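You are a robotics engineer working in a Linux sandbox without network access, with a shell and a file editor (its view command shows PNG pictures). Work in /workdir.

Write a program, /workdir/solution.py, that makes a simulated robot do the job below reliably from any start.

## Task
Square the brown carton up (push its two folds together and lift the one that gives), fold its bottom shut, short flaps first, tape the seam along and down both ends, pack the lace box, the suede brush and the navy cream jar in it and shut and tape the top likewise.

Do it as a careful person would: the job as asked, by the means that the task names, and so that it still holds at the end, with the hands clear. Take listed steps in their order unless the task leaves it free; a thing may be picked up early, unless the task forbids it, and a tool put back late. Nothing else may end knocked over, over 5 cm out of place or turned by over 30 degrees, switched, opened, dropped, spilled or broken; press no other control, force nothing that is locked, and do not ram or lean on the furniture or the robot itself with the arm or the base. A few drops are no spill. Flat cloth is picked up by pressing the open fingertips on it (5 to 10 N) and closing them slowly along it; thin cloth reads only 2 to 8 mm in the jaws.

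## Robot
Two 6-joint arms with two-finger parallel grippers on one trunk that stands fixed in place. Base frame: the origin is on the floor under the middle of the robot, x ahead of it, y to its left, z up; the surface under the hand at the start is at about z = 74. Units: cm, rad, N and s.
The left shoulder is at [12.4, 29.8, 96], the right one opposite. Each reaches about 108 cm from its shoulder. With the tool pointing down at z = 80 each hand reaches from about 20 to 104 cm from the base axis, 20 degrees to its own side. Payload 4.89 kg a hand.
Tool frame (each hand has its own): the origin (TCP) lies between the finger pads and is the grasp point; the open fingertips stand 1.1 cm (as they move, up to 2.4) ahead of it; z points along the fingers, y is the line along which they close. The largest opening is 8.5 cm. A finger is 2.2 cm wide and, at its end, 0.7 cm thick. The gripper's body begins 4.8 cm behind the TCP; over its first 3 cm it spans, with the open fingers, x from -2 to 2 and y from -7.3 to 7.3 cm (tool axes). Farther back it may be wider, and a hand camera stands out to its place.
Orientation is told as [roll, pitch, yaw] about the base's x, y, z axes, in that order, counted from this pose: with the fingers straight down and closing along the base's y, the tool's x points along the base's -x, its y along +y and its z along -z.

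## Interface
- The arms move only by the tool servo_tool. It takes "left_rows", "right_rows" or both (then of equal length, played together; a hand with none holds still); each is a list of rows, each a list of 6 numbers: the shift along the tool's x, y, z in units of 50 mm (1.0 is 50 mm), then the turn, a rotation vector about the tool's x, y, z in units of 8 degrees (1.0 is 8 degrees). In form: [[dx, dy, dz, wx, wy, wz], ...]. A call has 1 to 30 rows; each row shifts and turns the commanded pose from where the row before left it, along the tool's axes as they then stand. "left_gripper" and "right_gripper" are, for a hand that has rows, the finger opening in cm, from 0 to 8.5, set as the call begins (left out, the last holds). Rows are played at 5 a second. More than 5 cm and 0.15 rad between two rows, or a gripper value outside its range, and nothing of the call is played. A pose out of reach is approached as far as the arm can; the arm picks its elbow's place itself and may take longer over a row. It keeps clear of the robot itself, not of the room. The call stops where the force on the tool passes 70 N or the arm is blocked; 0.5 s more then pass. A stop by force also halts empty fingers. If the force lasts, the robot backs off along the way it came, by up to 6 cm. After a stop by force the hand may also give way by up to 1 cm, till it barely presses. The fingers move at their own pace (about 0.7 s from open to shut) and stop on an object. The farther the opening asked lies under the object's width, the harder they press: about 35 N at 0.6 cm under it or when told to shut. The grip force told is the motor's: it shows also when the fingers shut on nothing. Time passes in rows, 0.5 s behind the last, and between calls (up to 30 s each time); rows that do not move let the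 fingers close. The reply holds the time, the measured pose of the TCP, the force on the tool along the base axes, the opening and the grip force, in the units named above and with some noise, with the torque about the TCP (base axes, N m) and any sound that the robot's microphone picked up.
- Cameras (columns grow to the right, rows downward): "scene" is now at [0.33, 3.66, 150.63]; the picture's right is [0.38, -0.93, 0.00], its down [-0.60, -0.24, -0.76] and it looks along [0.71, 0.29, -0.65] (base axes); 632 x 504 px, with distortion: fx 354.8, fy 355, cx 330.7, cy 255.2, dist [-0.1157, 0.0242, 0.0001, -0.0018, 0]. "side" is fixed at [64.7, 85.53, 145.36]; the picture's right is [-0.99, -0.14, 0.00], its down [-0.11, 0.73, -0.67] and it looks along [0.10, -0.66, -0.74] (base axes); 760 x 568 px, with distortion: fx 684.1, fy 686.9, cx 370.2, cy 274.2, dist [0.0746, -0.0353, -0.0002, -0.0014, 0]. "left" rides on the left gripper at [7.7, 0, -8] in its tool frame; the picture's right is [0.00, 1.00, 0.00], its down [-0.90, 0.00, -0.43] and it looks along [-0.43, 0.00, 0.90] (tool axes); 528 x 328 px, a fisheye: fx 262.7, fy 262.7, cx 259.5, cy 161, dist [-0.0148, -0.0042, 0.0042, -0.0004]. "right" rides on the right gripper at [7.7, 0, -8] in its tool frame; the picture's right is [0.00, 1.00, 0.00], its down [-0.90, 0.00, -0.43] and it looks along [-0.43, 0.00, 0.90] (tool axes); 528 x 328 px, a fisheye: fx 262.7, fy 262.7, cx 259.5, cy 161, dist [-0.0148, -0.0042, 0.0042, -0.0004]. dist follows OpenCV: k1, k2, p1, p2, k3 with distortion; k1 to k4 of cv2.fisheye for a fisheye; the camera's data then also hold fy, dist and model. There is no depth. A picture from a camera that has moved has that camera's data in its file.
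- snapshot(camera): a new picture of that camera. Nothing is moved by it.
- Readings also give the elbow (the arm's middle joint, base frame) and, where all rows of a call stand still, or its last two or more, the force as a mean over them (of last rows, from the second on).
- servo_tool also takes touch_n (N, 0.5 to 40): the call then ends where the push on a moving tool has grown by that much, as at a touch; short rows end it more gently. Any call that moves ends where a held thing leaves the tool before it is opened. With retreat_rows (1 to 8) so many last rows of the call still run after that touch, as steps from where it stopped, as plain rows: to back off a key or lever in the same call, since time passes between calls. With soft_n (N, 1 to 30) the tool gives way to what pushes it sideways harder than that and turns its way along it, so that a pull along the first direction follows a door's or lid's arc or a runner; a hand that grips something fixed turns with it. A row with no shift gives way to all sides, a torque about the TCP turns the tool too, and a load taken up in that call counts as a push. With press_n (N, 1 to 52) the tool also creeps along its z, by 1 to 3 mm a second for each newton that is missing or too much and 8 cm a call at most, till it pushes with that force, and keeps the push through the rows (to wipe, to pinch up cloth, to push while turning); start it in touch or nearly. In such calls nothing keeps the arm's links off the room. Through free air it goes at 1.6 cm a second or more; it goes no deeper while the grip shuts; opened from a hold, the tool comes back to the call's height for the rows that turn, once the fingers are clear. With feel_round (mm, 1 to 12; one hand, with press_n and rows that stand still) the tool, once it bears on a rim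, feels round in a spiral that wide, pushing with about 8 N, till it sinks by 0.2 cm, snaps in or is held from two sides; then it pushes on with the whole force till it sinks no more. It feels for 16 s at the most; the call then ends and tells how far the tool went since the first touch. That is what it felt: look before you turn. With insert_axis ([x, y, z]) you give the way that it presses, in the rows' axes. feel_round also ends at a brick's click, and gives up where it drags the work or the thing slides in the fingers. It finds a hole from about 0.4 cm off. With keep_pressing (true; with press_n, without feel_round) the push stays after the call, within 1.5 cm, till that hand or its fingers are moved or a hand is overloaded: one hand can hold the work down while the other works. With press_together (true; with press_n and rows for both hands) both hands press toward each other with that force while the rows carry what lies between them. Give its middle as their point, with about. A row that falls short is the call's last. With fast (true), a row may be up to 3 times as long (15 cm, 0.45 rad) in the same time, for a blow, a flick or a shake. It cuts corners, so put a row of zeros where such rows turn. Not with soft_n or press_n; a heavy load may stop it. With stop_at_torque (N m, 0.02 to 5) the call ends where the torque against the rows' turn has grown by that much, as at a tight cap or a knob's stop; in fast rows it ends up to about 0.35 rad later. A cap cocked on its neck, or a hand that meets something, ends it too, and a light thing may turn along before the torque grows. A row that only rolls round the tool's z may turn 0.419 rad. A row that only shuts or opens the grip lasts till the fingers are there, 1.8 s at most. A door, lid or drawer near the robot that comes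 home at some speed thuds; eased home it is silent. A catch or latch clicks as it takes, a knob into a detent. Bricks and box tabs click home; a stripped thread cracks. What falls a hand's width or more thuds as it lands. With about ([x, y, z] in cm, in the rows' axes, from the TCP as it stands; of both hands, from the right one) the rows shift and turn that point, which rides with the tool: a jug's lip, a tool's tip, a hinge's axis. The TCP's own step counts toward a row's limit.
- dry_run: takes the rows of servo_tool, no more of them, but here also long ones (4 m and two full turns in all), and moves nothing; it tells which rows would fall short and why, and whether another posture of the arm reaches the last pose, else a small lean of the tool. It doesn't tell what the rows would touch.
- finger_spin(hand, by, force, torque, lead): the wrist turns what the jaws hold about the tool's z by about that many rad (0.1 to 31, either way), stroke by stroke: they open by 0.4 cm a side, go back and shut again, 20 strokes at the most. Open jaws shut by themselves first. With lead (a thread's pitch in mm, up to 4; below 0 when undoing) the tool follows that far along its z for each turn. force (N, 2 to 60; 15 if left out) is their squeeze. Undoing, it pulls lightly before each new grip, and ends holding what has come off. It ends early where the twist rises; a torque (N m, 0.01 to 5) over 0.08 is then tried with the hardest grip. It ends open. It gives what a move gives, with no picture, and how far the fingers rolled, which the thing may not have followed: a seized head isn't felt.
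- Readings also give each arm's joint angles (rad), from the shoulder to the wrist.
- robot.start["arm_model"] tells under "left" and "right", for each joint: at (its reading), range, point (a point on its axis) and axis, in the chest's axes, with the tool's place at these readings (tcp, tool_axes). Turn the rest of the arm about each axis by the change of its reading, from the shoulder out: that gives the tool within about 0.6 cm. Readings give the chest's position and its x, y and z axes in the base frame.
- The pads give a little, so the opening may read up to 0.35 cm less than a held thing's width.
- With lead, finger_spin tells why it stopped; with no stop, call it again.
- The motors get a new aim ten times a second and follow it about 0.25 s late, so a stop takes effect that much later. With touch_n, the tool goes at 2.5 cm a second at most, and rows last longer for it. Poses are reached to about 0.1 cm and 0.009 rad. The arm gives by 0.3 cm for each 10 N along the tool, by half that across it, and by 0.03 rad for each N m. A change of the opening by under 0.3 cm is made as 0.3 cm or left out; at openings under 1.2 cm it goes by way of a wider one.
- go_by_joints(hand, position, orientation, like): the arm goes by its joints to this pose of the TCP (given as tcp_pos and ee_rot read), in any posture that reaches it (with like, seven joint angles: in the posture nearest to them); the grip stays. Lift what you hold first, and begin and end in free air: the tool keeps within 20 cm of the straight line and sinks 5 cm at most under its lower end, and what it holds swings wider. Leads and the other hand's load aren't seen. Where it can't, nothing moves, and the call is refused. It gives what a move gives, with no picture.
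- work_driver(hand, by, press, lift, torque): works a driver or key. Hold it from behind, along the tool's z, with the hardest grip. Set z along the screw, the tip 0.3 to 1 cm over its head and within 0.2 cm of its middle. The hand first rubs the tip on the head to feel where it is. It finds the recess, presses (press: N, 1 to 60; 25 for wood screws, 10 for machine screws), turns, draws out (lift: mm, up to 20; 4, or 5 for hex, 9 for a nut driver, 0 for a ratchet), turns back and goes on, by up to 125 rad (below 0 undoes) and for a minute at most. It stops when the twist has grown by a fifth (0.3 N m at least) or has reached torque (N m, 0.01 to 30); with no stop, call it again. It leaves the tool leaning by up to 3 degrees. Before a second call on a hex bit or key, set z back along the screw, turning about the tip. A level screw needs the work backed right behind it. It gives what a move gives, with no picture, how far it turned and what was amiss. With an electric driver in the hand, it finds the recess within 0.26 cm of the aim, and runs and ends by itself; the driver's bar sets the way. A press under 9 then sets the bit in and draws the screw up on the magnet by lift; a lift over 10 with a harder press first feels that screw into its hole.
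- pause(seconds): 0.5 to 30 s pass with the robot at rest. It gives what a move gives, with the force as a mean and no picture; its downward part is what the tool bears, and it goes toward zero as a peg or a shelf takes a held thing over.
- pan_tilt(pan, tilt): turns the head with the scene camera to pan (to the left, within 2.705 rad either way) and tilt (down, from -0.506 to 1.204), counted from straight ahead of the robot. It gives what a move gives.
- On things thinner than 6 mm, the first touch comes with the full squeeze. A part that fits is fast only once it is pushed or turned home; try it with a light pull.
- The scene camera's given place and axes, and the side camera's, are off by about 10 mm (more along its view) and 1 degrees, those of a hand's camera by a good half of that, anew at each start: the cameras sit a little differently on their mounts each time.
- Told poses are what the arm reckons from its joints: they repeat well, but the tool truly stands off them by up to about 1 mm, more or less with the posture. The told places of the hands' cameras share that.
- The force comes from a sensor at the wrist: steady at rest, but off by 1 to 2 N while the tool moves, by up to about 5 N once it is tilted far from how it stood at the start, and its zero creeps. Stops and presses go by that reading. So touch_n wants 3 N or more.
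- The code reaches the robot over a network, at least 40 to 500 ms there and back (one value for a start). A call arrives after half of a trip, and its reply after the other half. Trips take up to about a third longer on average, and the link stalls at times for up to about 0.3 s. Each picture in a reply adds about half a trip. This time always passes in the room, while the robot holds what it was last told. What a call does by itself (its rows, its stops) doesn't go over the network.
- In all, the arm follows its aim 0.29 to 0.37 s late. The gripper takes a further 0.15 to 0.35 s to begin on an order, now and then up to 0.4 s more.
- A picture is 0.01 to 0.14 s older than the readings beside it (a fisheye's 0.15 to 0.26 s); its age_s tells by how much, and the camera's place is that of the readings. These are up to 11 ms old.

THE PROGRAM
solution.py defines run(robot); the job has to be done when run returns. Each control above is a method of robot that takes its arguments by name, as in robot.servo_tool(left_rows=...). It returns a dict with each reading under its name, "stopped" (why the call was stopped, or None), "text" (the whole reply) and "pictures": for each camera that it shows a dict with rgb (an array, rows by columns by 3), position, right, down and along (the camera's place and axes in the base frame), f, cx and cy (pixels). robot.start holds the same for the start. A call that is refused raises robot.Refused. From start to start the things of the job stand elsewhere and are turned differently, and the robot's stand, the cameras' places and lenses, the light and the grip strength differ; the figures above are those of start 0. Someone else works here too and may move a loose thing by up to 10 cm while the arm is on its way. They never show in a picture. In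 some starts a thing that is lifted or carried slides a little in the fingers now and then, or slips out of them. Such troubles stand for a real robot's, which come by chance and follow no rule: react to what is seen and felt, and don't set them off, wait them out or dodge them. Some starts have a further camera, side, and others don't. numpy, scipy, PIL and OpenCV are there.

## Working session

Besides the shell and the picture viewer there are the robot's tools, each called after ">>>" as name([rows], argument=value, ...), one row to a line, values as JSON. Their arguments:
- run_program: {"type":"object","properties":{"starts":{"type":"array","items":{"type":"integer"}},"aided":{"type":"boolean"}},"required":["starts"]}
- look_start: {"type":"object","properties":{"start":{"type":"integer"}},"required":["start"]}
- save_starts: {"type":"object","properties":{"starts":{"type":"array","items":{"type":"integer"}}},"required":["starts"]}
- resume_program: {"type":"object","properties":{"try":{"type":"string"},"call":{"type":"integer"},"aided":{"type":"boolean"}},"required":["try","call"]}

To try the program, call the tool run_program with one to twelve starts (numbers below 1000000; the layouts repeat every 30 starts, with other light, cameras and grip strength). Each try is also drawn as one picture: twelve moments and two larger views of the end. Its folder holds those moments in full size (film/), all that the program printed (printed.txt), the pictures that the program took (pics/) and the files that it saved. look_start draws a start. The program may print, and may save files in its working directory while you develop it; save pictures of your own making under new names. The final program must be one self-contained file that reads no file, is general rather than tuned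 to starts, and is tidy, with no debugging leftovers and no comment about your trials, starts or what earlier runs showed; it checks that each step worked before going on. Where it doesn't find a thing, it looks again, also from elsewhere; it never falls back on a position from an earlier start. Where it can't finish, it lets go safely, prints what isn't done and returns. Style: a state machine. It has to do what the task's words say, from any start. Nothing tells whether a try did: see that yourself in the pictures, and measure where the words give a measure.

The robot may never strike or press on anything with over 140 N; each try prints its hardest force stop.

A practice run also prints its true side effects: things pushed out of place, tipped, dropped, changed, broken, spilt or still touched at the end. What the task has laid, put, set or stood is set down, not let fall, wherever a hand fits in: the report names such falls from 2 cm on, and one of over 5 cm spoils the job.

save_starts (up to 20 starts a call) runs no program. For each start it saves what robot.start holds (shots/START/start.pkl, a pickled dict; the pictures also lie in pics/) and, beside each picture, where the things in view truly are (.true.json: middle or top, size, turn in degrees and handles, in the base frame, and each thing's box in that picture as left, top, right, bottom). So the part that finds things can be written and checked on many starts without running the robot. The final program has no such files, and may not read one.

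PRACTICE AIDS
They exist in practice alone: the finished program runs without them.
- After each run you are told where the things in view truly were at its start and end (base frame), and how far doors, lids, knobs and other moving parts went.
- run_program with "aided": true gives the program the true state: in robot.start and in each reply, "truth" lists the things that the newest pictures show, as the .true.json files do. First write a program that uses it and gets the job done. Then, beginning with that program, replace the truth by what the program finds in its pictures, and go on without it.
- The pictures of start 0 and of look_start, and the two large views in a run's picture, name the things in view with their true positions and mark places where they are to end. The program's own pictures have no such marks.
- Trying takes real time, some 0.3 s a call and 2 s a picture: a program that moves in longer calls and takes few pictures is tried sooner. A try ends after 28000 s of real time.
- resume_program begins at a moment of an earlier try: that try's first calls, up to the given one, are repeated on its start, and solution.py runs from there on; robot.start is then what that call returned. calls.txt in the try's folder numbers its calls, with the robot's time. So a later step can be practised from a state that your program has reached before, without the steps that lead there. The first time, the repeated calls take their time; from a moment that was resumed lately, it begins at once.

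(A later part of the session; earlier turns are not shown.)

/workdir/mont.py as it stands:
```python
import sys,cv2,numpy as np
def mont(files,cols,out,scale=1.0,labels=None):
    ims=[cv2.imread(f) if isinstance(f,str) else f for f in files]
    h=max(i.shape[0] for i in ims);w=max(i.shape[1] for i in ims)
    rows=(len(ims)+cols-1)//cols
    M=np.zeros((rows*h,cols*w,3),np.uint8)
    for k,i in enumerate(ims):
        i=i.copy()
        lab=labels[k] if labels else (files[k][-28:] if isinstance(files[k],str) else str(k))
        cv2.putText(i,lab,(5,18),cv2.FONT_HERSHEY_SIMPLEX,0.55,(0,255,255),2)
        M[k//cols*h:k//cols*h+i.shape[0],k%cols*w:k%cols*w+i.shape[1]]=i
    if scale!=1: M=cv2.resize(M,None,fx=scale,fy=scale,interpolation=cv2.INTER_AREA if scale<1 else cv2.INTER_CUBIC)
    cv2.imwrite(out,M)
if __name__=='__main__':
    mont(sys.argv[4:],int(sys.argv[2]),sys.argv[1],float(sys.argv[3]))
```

View /workdir/tmp/m1.png

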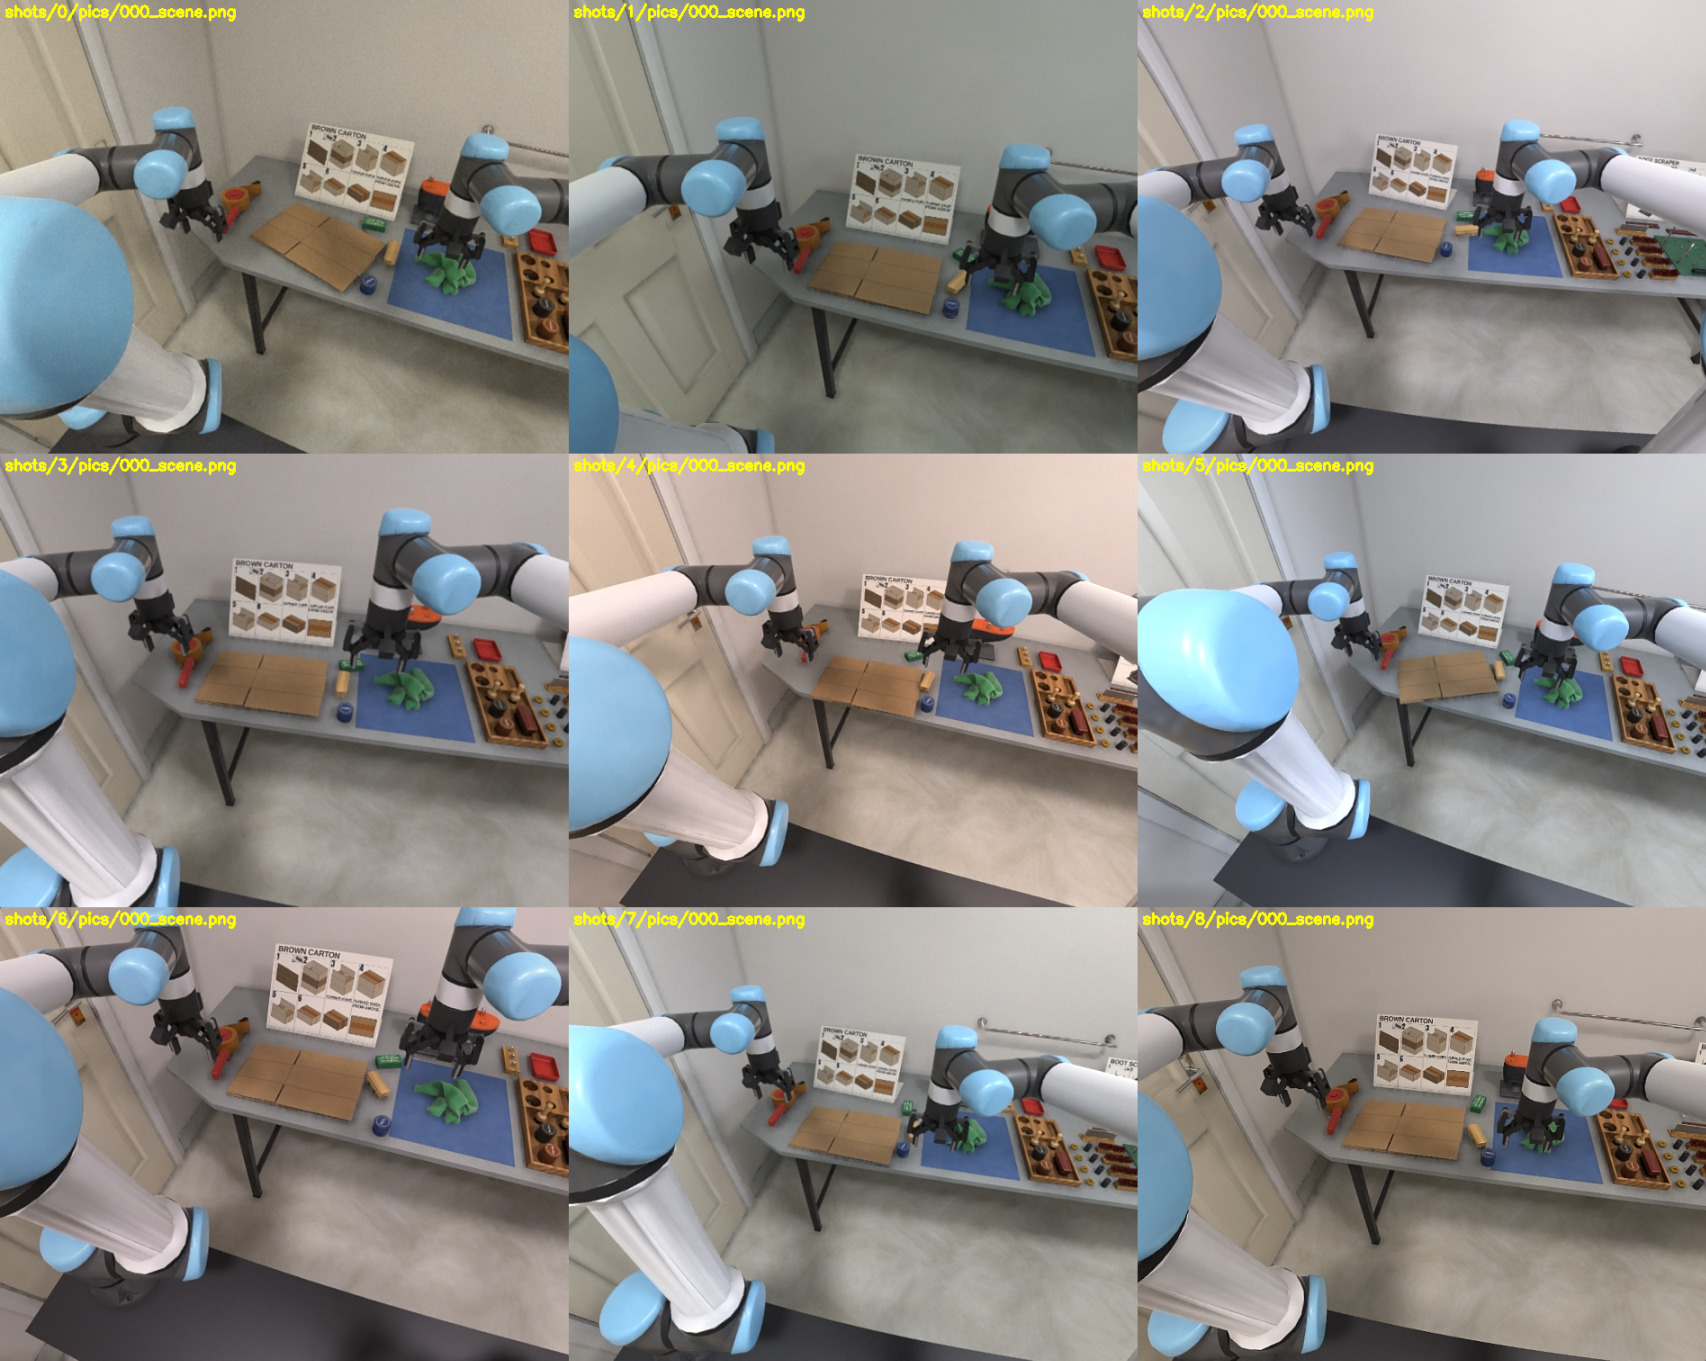

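View /workdir/tmp/m2.png

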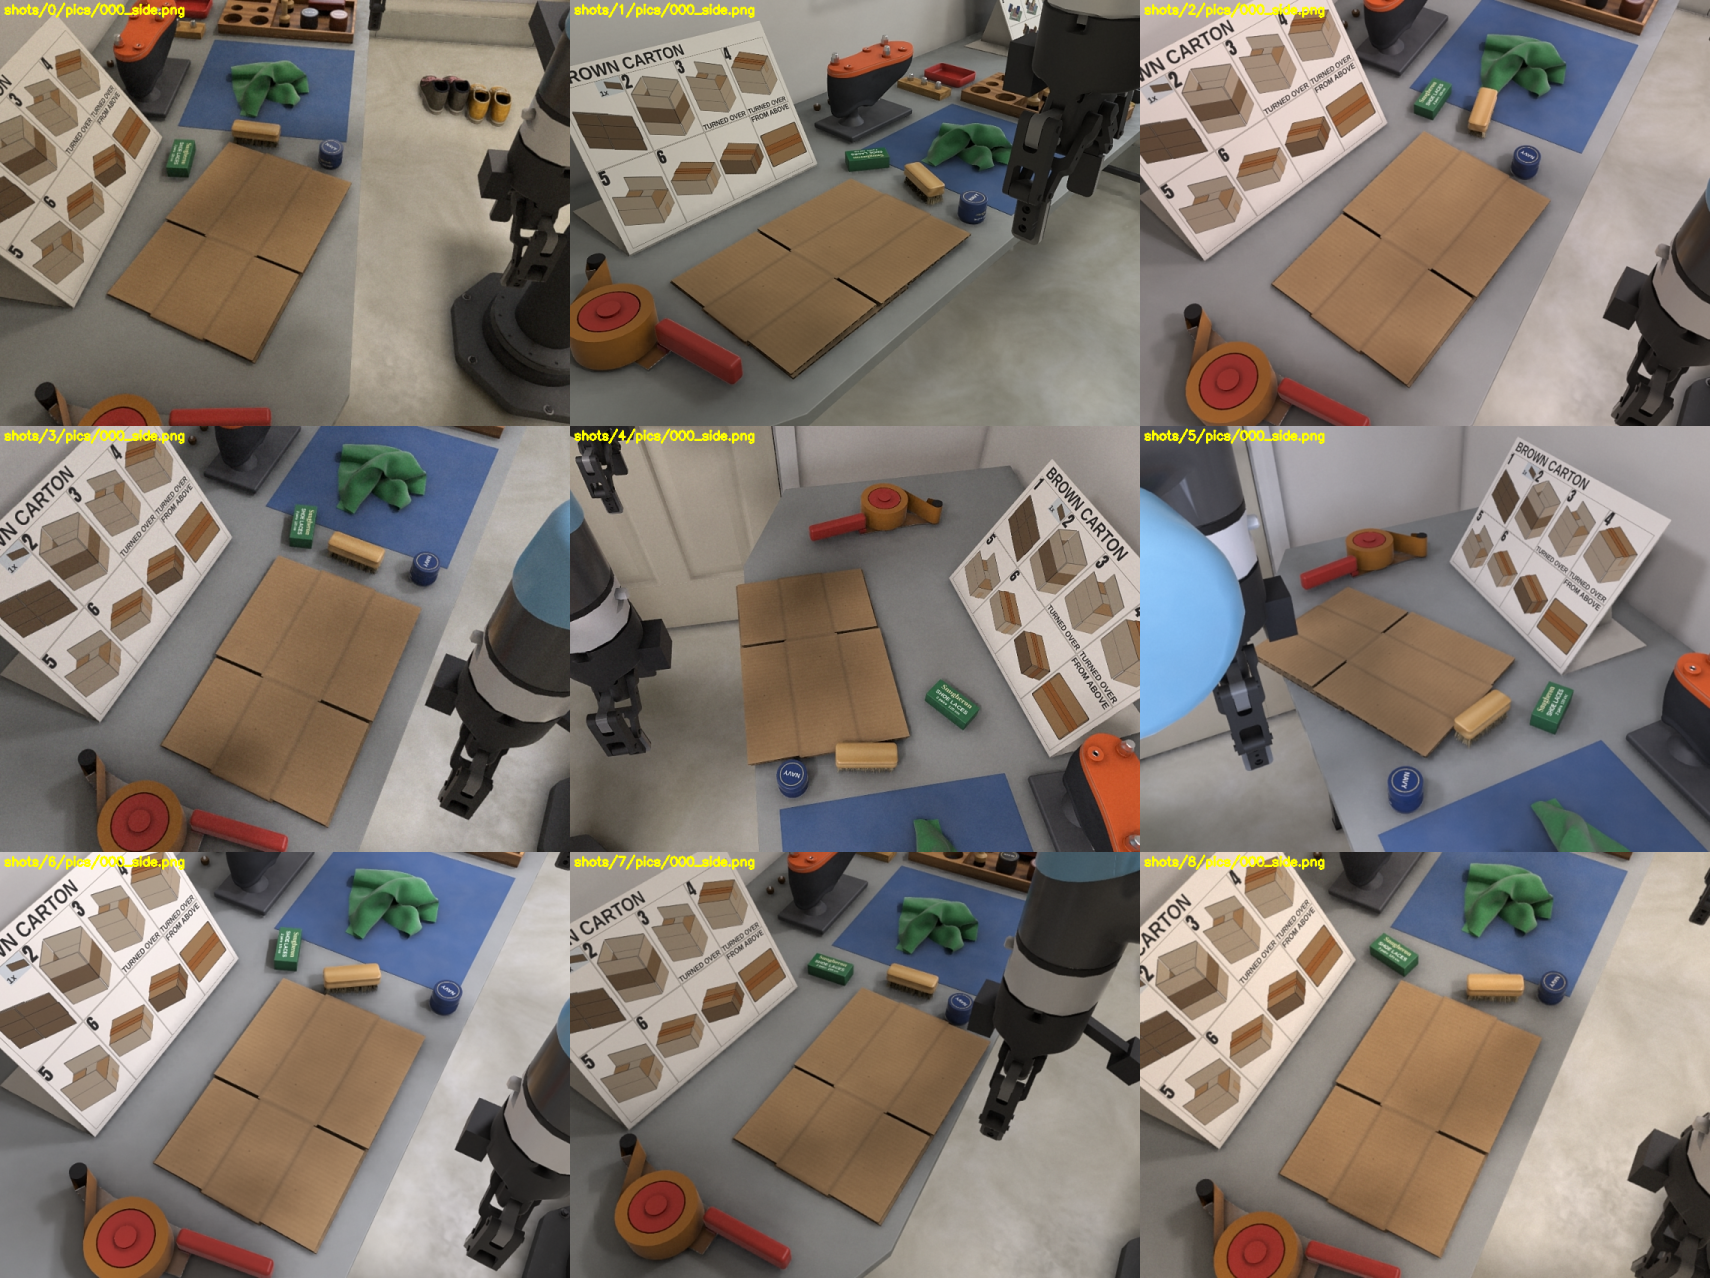

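```bash
cd /workdir; python3 - <<'E'
import json,pickle,glob
for i in [3,26]:
    T={}
    for f in glob.glob(f'shots/{i}/pics/*.true.json'):
        for t in json.load(open(f))['things']: T.setdefault(t['name'],t)
    for n,t in T.items():
        if 'carton' in n or 'tape' in n: 
            t.pop('box',None);print(t)
    print()
names=set()
for f in glob.glob(f'shots/*/pics/*.true.json'):
    for t in json.load(open(f))['things']: names.add(t['name'])
print(names)
E
python3 - <<'E'
import cv2,numpy as np
from mont import mont
def crop(i,x0,y0,x1,y1,s): 
    im=cv2.imread(f'/workdir/shots/{i}/pics/000_side.png')[y0:y1,x0:x1]
    return cv2.resize(im,None,fx=s,fy=s,interpolation=cv2.INTER_CUBIC)
mont([crop(7,30,360,310,568,2.5),crop(4,290,40,520,180,3),crop(5,190,100,420,240,3),crop(1,0,320,260,540,2.4)],2,'/workdir/tmp/m1.png')
mont([crop(1,0,20,340,350,2.5),crop(5,400,0,720,340,2.5)],2,'/workdir/tmp/m2.png')
E
```

```text
{'name': 'brown carton', 'centre': [82.3, 36.0, 74.2], 'size': [24.0, 10.1, 0.4], 'yaw': -90.0, 'tilt': 0, 'foot_top_z': [74.0, 74.3]}
{'name': 'brown carton inside', 'top': [77.9, 36.0, 82.8], 'size': [22.8, 15.8], 'yaw': -90.0}
{'name': 'brown carton left bottom flap', 'centre': [73.3, 39.5, 74.9], 'handles': [[69.8, 36.8, 75.0]], 'moves': 'turns', 'axis': [0.0, -1.0, 0.03], 'pivot': [77.6, 39.5, 74.9], 'now': 0.0, 'shut_open': [90.0, 0.0]}
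{'name': 'brown carton front bottom flap', 'centre': [72.9, 36.0, 74.2], 'handles': [[69.5, 39.9, 74.2]], 'moves': 'turns', 'axis': [0.0, 1.0, 0.0], 'pivot': [77.2, 36.0, 74.2], 'now': 0.0, 'shut_open': [90.0, 0.0]}
{'name': 'brown carton left wall', 'centre': [82.3, 39.5, 74.9], 'moves': 'turns', 'axis': [-1.0, 0.0, 0.0], 'pivot': [82.3, 31.0, 75.0], 'now': 2.0, 'shut_open': [90.0, 0.0]}
{'name': 'brown carton back bottom flap', 'centre': [72.9, 19.0, 75.2], 'handles': [[69.4, 15.1, 75.2]], 'moves': 'turns', 'axis': [0.0, -1.0, 0.0], 'pivot': [77.2, 19.0, 75.2], 'now': 0.0, 'shut_open': [90.0, 0.0]}
{'name': 'brown carton right bottom flap', 'centre': [73.3, 15.5, 74.5], 'handles': [[69.8, 18.2, 74.4]], 'moves': 'turns', 'axis': [0.0, 1.0, -0.03], 'pivot': [77.6, 15.5, 74.5], 'now': -0.0, 'shut_open': [90.0, 0.0]}
{'name': 'red tape gun', 'centre': [87.2, 57.4, 76.9], 'size': [30.7, 12.5, 5.8], 'yaw': 10.0, 'tilt': 0, 'foot_top_z': [74.0, 79.8], 'handles': [[78.3, 54.0, 76.9]]}
{'name': 'brown carton left top flap', 'centre': [91.3, 39.5, 74.9], 'handles': [[94.8, 39.5, 74.9]], 'moves': 'turns', 'axis': [0.0, 1.0, -0.03], 'pivot': [87.0, 39.5, 74.9], 'now': 0.0, 'shut_open': [90.0, 0.0]}
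{'name': 'brown carton back wall', 'centre': [82.3, 19.0, 75.2], 'moves': 'turns', 'axis': [-1.0, 0.0, 0.0], 'pivot': [82.3, 7.0, 75.0], 'now': 178.0, 'shut_open': [90.0, 0.0]}

{'name': 'brown carton', 'centre': [77.3, 36.0, 74.2], 'size': [24.0, 10.1, 0.4], 'yaw': -90.0, 'tilt': 0, 'foot_top_z': [74.0, 74.3]}
{'name': 'brown carton inside', 'top': [72.9, 36.0, 82.8], 'size': [22.8, 15.8], 'yaw': -90.0}
{'name': 'brown carton left bottom flap', 'centre': [68.3, 39.5, 74.9], 'handles': [[64.8, 36.8, 75.0]], 'moves': 'turns', 'axis': [0.0, -1.0, 0.03], 'pivot': [72.6, 39.5, 74.9], 'now': 0.0, 'shut_open': [90.0, 0.0]}
{'name': 'brown carton front bottom flap', 'centre': [67.9, 36.0, 74.2], 'handles': [[64.5, 39.9, 74.2]], 'moves': 'turns', 'axis': [0.0, 1.0, 0.0], 'pivot': [72.2, 36.0, 74.2], 'now': 0.0, 'shut_open': [90.0, 0.0]}
{'name': 'brown carton left wall', 'centre': [77.3, 39.5, 74.9], 'moves': 'turns', 'axis': [-1.0, 0.0, 0.0], 'pivot': [77.3, 31.0, 75.0], 'now': 2.0, 'shut_open': [90.0, 0.0]}
{'name': 'brown carton right bottom flap', 'centre': [68.3, 15.5, 74.5], 'handles': [[64.8, 18.2, 74.4]], 'moves': 'turns', 'axis': [0.0, 1.0, -0.03], 'pivot': [72.6, 15.5, 74.5], 'now': -0.0, 'shut_open': [90.0, 0.0]}
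{'name': 'brown carton back bottom flap', 'centre': [67.9, 19.0, 75.2], 'handles': [[64.4, 15.1, 75.2]], 'moves': 'turns', 'axis': [0.0, -1.0, 0.0], 'pivot': [72.2, 19.0, 75.2], 'now': 0.0, 'shut_open': [90.0, 0.0]}
{'name': 'red tape gun', 'centre': [82.2, 57.4, 76.9], 'size': [30.7, 12.5, 5.8], 'yaw': 10.0, 'tilt': 0, 'foot_top_z': [74.0, 79.8], 'handles': [[73.3, 54.0, 76.9]]}
{'name': 'brown carton back wall', 'centre': [77.3, 19.0, 75.2], 'moves': 'turns', 'axis': [-1.0, 0.0, 0.0], 'pivot': [77.3, 7.0, 75.0], 'now': 178.0, 'shut_open': [90.0, 0.0]}
{'name': 'brown carton left top flap', 'centre': [86.3, 39.5, 74.9], 'handles': [[89.8, 39.5, 74.9]], 'moves': 'turns', 'axis': [0.0, 1.0, -0.03], 'pivot': [82.0, 39.5, 74.9], 'now': 0.0, 'shut_open': [90.0, 0.0]}

{'brown carton back wall', 'shine caddy', 'brown carton back bottom flap', 'brown carton', 'suede brush', 'brown carton left wall', 'brown carton inside', 'shine brush', 'polishing cloth', 'brown carton front top flap', 'red tape gun', 'black cream jar', 'sole brush', 'brown cream jar', 'navy cream jar', 'brown carton back top flap', 'brown carton left top flap', 'dauber brush', 'shiny stud', 'lace box', 'brown carton right bottom flap', 'brown carton left bottom flap', 'brown carton front bottom flap', 'brown carton right wall'}
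```

View /workdir/tmp/m1.png

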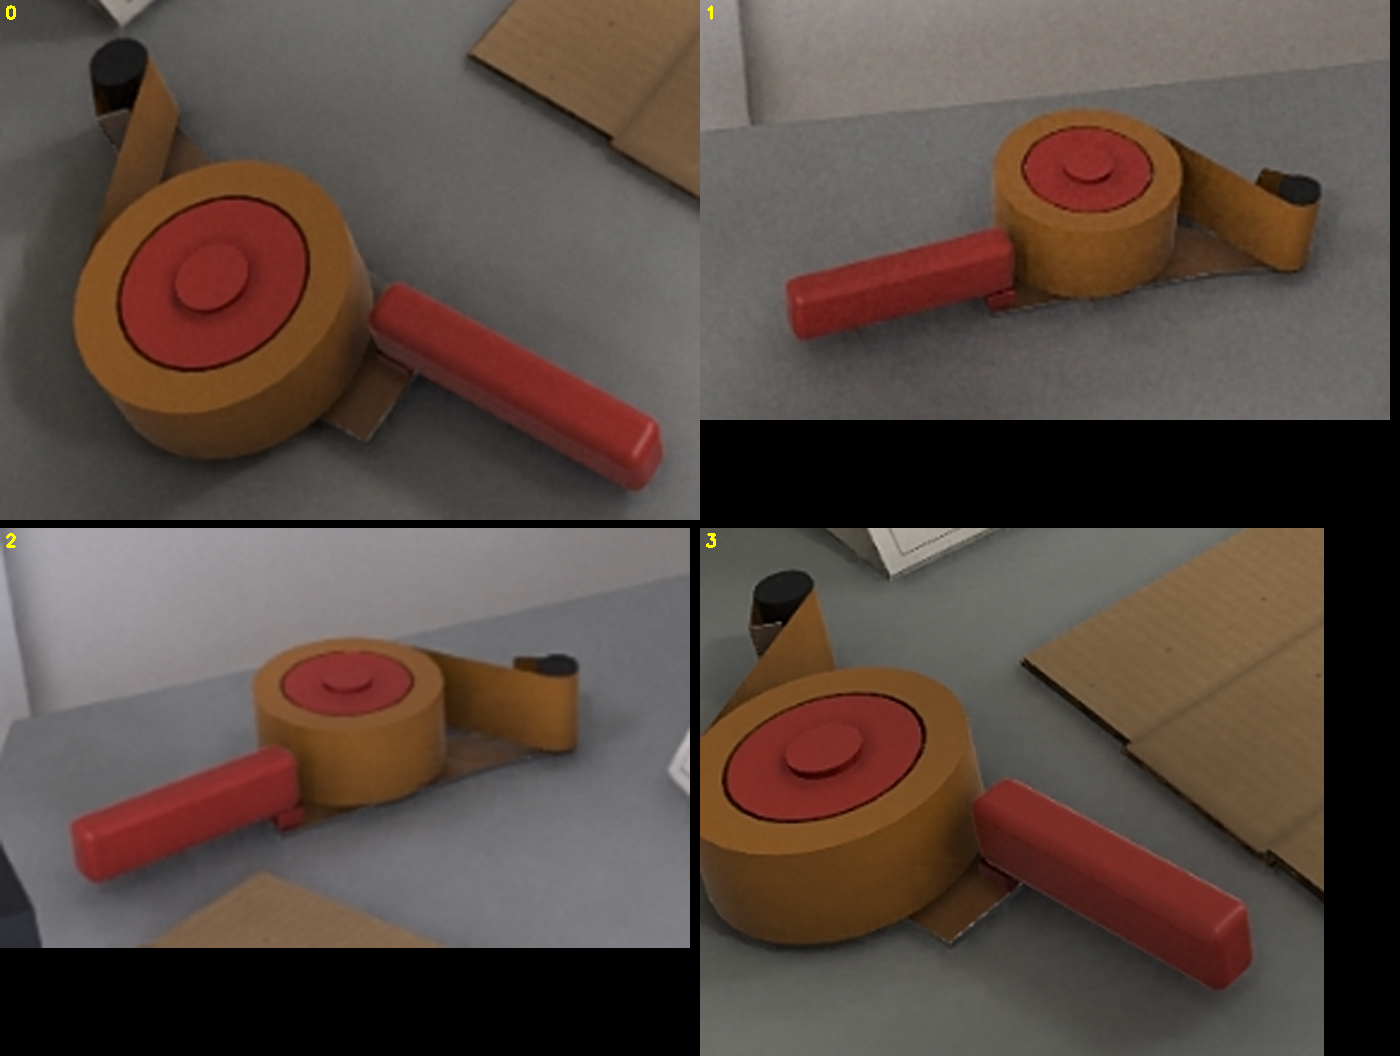

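```bash
cd /workdir; cat > lib0.py <<'E'
import math
import numpy as np
import cv2
from scipy.spatial.transform import Rotation as Rot

DOWN = np.diag([-1.0, 1.0, -1.0])
EX, EY, EZ = np.eye(3)
A = lambda *v: np.array(v, float)

def unit(v):
    v = np.asarray(v, float)
    return v / np.linalg.norm(v)

def rot(axis, deg):
    return Rot.from_rotvec(unit(axis) * math.radians(deg)).as_matrix()

def frame(z, y):
    z = unit(z); y = np.asarray(y, float); y = unit(y - z * (y @ z))
    return np.column_stack([np.cross(y, z), y, z])

def rpy(R):
    return Rot.from_matrix(R @ DOWN.T).as_euler('xyz')

class Bot:
    def __init__(s, robot):
        s.r = robot; s.last = robot.start; s.cmd = {}
        s.truth = {}
        s.note(robot.start)
        for h in ('left', 'right'):
            s.cmd[h] = s.pose(h)
    def note(s, rep):
        s.last = rep
        tr = rep.get('truth')
        if tr:
            if isinstance(tr, dict): tr = tr.get('things', tr)
            for t in tr: s.truth[t['name']] = t
        return rep
    def pose(s, h):
        return (np.array(s.last[h + '_tcp_pos'], float),
                Rot.from_euler('xyz', s.last[h + '_ee_rot']).as_matrix() @ DOWN)
    def force(s, h):
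        return np.array(s.last[h + '_contact_force'], float)
    def show(s, tag=''):
        L = s.last
        print(f"[{tag}] t={L['clock']} stop={L['stopped']}")
        for h in ('left', 'right'):
            print('    ', h[0], L[h + '_tcp_pos'], L[h + '_ee_rot'], 'F', L[h + '_contact_force'], 'T', L[h + '_torque'], 'o', L[h + '_opening'], L[h + '_grasp_force'], 'q', np.round(L[h + '_joint angles'], 2).tolist())
    def play(s, paths, grip=None, **kw):
        n = max(len(p) for p in paths.values())
        for k0 in range(0, n, 30):
            args = {}
            for h, path in paths.items():
                p, R = s.cmd[h]; rows = []
                for k in range(k0, min(n, k0 + 30)):
                    p1, R1 = path[min(k, len(path) - 1)]
                    rows.append([*(R.T @ (p1 - p) / 5), *(Rot.from_matrix(R.T @ R1).as_rotvec() / math.radians(8))])
                    p, R = p1, R1
                args[h + '_rows'] = [[float(x) for x in r] for r in rows]
                s.cmd[h] = (p, R)
                if grip and h in grip: args[h + '_gripper'] = float(grip[h])
            rep = s.note(s.r.servo_tool(**args, **kw))
            if rep['stopped']:
                for h in paths: s.cmd[h] = s.pose(h)
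                return rep
        return rep
    def move(s, left=None, right=None, step=4.0, turn=7.5, grip=None, hold=0, **kw):
        goals = {h: g for h, g in (('left', left), ('right', right)) if g is not None}
        goals = {h: (g if isinstance(g, list) else [g]) for h, g in goals.items()}
        cur = {h: s.cmd[h] for h in goals}; paths = {h: [] for h in goals}
        for i in range(max(len(g) for g in goals.values())):
            seg = {}; n = 1
            for h, g in goals.items():
                p1, R1 = g[min(i, len(g) - 1)]
                p0, R0 = cur[h]
                if R1 is None: R1 = R0
                p1 = np.asarray(p1, float)
                w = Rot.from_matrix(R1 @ R0.T).as_rotvec()
                n = max(n, math.ceil(np.linalg.norm(p1 - p0) / step - 1e-6), math.ceil(math.degrees(np.linalg.norm(w)) / turn - 1e-6))
                seg[h] = (p0, R0, p1, w); cur[h] = (p1, R1)
            for h, (p0, R0, p1, w) in seg.items():
                for k in range(1, n + 1):
                    paths[h].append((p0 + (p1 - p0) * k / n, Rot.from_rotvec(w * k / n).as_matrix() @ R0))
        for h in paths: paths[h] += [paths[h][-1]] * hold
        return s.play(paths, grip, **kw)
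    def grip(s, n=1, **g):
        return s.play({h: [s.cmd[h]] * n for h in g}, g)
    def snap(s, cam):
        rep = s.r.snapshot(camera=cam)
        tr = rep.get('truth')
        if tr:
            if isinstance(tr, dict): tr = tr.get('things', tr)
            for t in tr: s.truth[t['name']] = t
        return rep['pictures'][cam]

CAM_AT = A(7.7, 0, -8)
CAM_AX = np.column_stack([A(0, 1, 0), unit([-0.9024, 0, -0.4309]), unit([-0.4309, 0, 0.9024])])
def look_pose(eye, target, right):
    """Tool pose that puts the hand camera at eye, looking at target."""
    al = unit(np.asarray(target, float) - eye); right = np.asarray(right, float)
    right = unit(right - al * (right @ al))
    R = np.column_stack([right, np.cross(al, right), al]) @ CAM_AX.T
    return np.asarray(eye, float) - R @ CAM_AT, R
E
cat > e1.py <<'E'
def run(robot):
    b = Bot(robot)
    print(type(robot.start.get('truth')))
    print([a for a in dir(robot) if not a.startswith('_')])
    rep=b.move(left=(A(60,45,104),DOWN)); print(rep['text']); print(list(rep['pictures']))
    rep=b.move(left=look_pose(A(78,32,100),A(108,30,88),EY)); b.show('card'); b.snap('left')
    rep=b.move(left=look_pose(A(84,57,108),A(87,57,74),EY)); b.show('gun'); b.snap('left')
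    rep=b.move(left=look_pose(A(98,57,96),A(99,57,74),EY)); b.show('gun2'); b.snap('left')
    rep=b.move(left=look_pose(A(92,50,96),A(99,57,77),EY)); b.show('gun3'); b.snap('left')
    rep=b.move(left=look_pose(A(92,66,96),A(99,57,77),EY)); b.show('gun4'); b.snap('left')
    print(rep['text'])
E
cat lib0.py e1.py > solution.py
```

```text
(no output)
```

>>> run_program(starts=[3], aided=true)

```text
start 3: the program ran to its end; ended at 17 s after 11 calls; force stops 0; side effects: none; picture: runs/003_start3/film.png
truly, at the start (base frame, cm): brown carton middle [82.3, 36.0, 74.2], turned -90.0 degrees; lace box middle [94.8, -1.2, 75.4], turned 107.0 degrees; brown carton inside top [77.9, 36.0, 82.8], turned -90.0 degrees; suede brush middle [83.3, 1.3, 76.0], turned -2.0 degrees; navy cream jar middle [70.8, -0.4, 76.1], turned 89.0 degrees; brown carton left bottom flap middle [73.3, 39.5, 74.9], turned to 0.0 degrees (shut 90.0, open 0.0); brown carton front bottom flap middle [72.9, 36.0, 74.2], turned to 0.0 degrees (shut 90.0, open 0.0); brown carton left wall middle [82.3, 39.5, 74.9], turned to 2.0 degrees (shut 90.0, open 0.0); brown carton back bottom flap middle [72.9, 19.0, 75.2], turned to 0.0 degrees (shut 90.0, open 0.0); brown carton right bottom flap middle [73.3, 15.5, 74.5], turned to -0.0 degrees (shut 90.0, open 0.0); red tape gun middle [87.2, 57.4, 76.9], turned 10.0 degrees; brown carton left top flap middle [91.3, 39.5, 74.9], turned to 0.0 degrees (shut 90.0, open 0.0); brown carton back wall middle [82.3, 19.0, 75.2], turned to 178.0 degrees (shut 90.0, open 0.0)
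truly, at the end (base frame, cm): brown carton middle [82.3, 36.0, 74.2], turned -90.0 degrees; lace box middle [94.8, -1.2, 75.4], turned 107.0 degrees; brown carton inside top [77.9, 36.0, 82.8], turned -90.0 degrees; suede brush middle [83.3, 1.3, 76.0], turned -2.0 degrees; navy cream jar middle [70.8, -0.4, 76.1], turned 89.0 degrees; red tape gun middle [87.2, 57.4, 76.9], turned 10.0 degrees; brown carton left wall middle [82.3, 39.5, 74.9], turned to 2.0 degrees (shut 90.0, open 0.0); brown carton left top flap middle [91.3, 39.5, 74.9], turned to 0.0 degrees (shut 90.0, open 0.0); brown carton left bottom flap middle [73.3, 39.5, 74.9], turned to 0.0 degrees (shut 90.0, open 0.0); brown carton front top flap middle [91.7, 36.0, 74.2], turned to 0.0 degrees (shut 90.0, open 0.0); brown carton front bottom flap middle [72.9, 36.0, 74.2], turned to 0.0 degrees (shut 90.0, open 0.0); brown carton right bottom flap middle [73.3, 15.5, 74.5], turned to -0.0 degrees (shut 90.0, open 0.0); brown carton back bottom flap middle [72.9, 19.0, 75.2], turned to 0.0 degrees (shut 90.0, open 0.0)
truly, parts that move: brown carton left bottom flap turns from 90 (shut) to 0 (open) degrees: 0 at the start, 0 to 0 on the way, 0 at the end; brown carton front bottom flap turns from 90 (shut) to 0 (open) degrees: 0 at the start, 0 to 0 on the way, 0 at the end; brown carton left wall turns from 90 (shut) to 0 (open) degrees: 2 at the start, 2 to 2 on the way, 2 at the end; brown carton back bottom flap turns from 90 (shut) to 0 (open) degrees: 0 at the start, 0 to 0 on the way, 0 at the end; brown carton right bottom flap turns from 90 (shut) to 0 (open) degrees: -0 at the start, -0 to -0 on the way, -0 at the end; brown carton left top flap turns from 90 (shut) to 0 (open) degrees: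 0 at the start, 0 to 0 on the way, 0 at the end; brown carton back wall turns from 90 (shut) to 0 (open) degrees: 178 at the start, 178 to 178 on the way, 178 at the end; brown carton front top flap turns from 90 (shut) to 0 (open) degrees: 0 at the start, 0 to 0 on the way, 0 at the end
: [0.03, 0.01, 95.99]
chest axes: [[1.0, 0.0, -0.0001], [0.0, 1.0, 0.0], [0.0001, 0.0, 1.0]]
head pan, tilt: [0.188, 0.745]
[]
[card] t=4.2 stop=None
     l [89.06, 31.33, 99.3] [-0.038, -0.742, -0.026] F [-0.6, -1.1, -0.1] T [0.1, -0.05, 0.09] o 8.53 0.0 q [-0.06, 0.63, 0.0, 1.48, 2.84, 1.47, -0.06]
     r [55.89, -4.96, 107.64] [0.0, 0.0, -0.003] F [-0.1, 0.3, 0.1] T [-0.03, -0.01, 0.01] o 8.53 0.1 q [0.42, 0.28, 0.0, 1.42, 1.7, 1.57, 0.43]
[gun] t=7.8 stop=None
     l [88.38, 53.22, 97.99] [-0.009, 0.188, -0.007] F [0.0, 0.5, -0.3] T [-0.05, 0.02, 0.01] o 8.53 0.2 q [-0.28, 1.18, 0.0, 0.09, 1.09, 1.62, -0.29]
     r [55.88, -4.94, 107.64] [0.0, 0.0, -0.003] F [0.0, 0.0, 0.0] T [0.0, -0.01, 0.0] o 8.53 0.2 q [0.42, 0.28, 0.0, 1.42, 1.7, 1.57, 0.43]
[gun2] t=10.1 stop=None
     l [88.55, 53.24, 97.73] [-0.009, 0.188, -0.007] F [-0.2, 0.2, 0.0] T [-0.01, -0.01, 0.01] o 8.53 0.1 q [-0.28, 1.2, 0.0, 0.05, 1.07, 1.62, -0.29]
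     r [55.89, -4.94, 107.64] [0.0, 0.0, -0.003] F [-0.1, -0.1, -0.2] T [0.01, -0.02, 0.0] o 8.53 0.0 q [0.42, 0.28, 0.0, 1.42, 1.7, 1.57, 0.43]
[gun3] t=12.7 stop=None
     l [84.86, 49.65, 99.33] [0.274, -0.136, 0.14] F [-0.1, -0.9, 0.4] T [0.09, 0.0, 0.02] o 8.53 0.0 q [-0.18, 0.69, 0.0, 1.08, 1.92, 1.84, -0.05]
     r [55.87, -4.97, 107.64] [0.0, 0.0, -0.003] F [-0.1, -0.1, 0.1] T [0.01, -0.03, 0.0] o 8.53 0.1 q [0.42, 0.28, 0.0, 1.42, 1.7, 1.57, 0.43]
[gun4] t=15.8 stop=None
     l [84.68, 57.95, 99.55] [-0.365, -0.15, -0.18] F [-0.4, 0.7, -1.0] T [-0.1, -0.07, -0.02] o 8.53 0.1 q [-0.48, 0.81, 0.0, 0.82, 1.51, 1.2, -0.71]
     r [55.9, -4.9, 107.65] [0.0, 0.0, -0.003] F [-0.1, 0.1, 0.1] T [0.0, -0.01, 0.01] o 8.53 0.1 q [0.42, 0.28, 0.0, 1.42, 1.7, 1.57, 0.43]
clock: 15.8
left_tcp_pos: [84.68, 57.95, 99.55]
left_ee_rot: [-0.365, -0.15, -0.18]
left_contact_force: [-0.4, 0.7, -1.0]
left_torque: [-0.1, -0.07, -0.02]
left_opening: 8.53
left_grasp_force: 0.1
left_joint angles: [-0.482, 0.806, 0.0, 0.824, 1.513, 1.196, -0.712]
left_elbow: [33.5, 55.58, 125.4]
right_tcp_pos: [55.9, -4.9, 107.65]
right_ee_rot: [0.0, 0.0, -0.003]
right_contact_force: [-0.1, 0.1, 0.1]
right_torque: [0.0, -0.01, 0.01]
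right_opening: 8.53
right_grasp_force: 0.1
right_joint angles: [0.422, 0.281, 0.0, 1.417, 1.698, 1.571, 0.426]
right_elbow: [16.49, -36.5, 136.8]
left joints allow a turn about the tool's z of: [2.269, -3.665]
chest position: [0.02, 0.02, 95.99]
chest axes: [[1.0, 0.0001, 0.0], [-0.0001, 1.0, 0.0], [0.0, 0.0, 1.0]]
head pan, tilt: [0.188, 0.745]
```

```bash
cd /workdir; ls runs/003_start3 runs/003_start3/pics; head -c 600 runs/003_start3/printed.txt; cat runs/003_start3/calls.txt; python3 mont.py tmp/m1.png 2 1.6 $(ls runs/003_start3/pics/*left.png | tail -5 | sed 3d)
```

```text
runs/003_start3:
calls.txt
film
film.png
pics
printed.txt
solution.py

runs/003_start3/pics:
000_left.json
000_left.png
000_right.json
000_right.png
000_scene.json
000_scene.png
000_side.json
000_side.png
003_left.json
003_left.png
006_left.json
006_left.png
008_left.json
008_left.png
010_left.json
010_left.png
013_left.json
013_left.png
<class 'list'>
['Refused', 'start']
clock: 1.1
left_tcp_pos: [59.96, 44.98, 103.96]
left_ee_rot: [0.0, 0.002, -0.002]
left_contact_force: [0.1, 0.2, 0.2]
left_torque: [-0.02, 0.02, 0.0]
left_opening: 8.53
left_grasp_force: 0.0
left_joint angles: [-0.305, 0.106, 0.0, 1.724, 1.829, 1.571, -0.307]
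left_elbow: [10.49, 42.71, 138.3]
right_tcp_pos: [55.89, -4.95, 107.64]
right_ee_rot: [0.0, 0.0, -0.003]
right_contact_force: [0.1, -0.3, -0.1]
right_torque: [0.05, 0.01, 0.0]
right_opening: 8.53
right_grasp_force: 0.0
right_joint angles: [0.422, 0.281, 0.0, 1.417, 1.698, 1.571, 0.426]
right_elbow: [16.1 1.1 s servo_tool
2 4.2 s servo_tool
3 4.6 s snapshot
4 7.8 s servo_tool
5 8.2 s snapshot
6 10.1 s servo_tool
7 10.5 s snapshot
8 12.7 s servo_tool
9 13.2 s snapshot
10 15.8 s servo_tool
11 16.1 s snapshot
```

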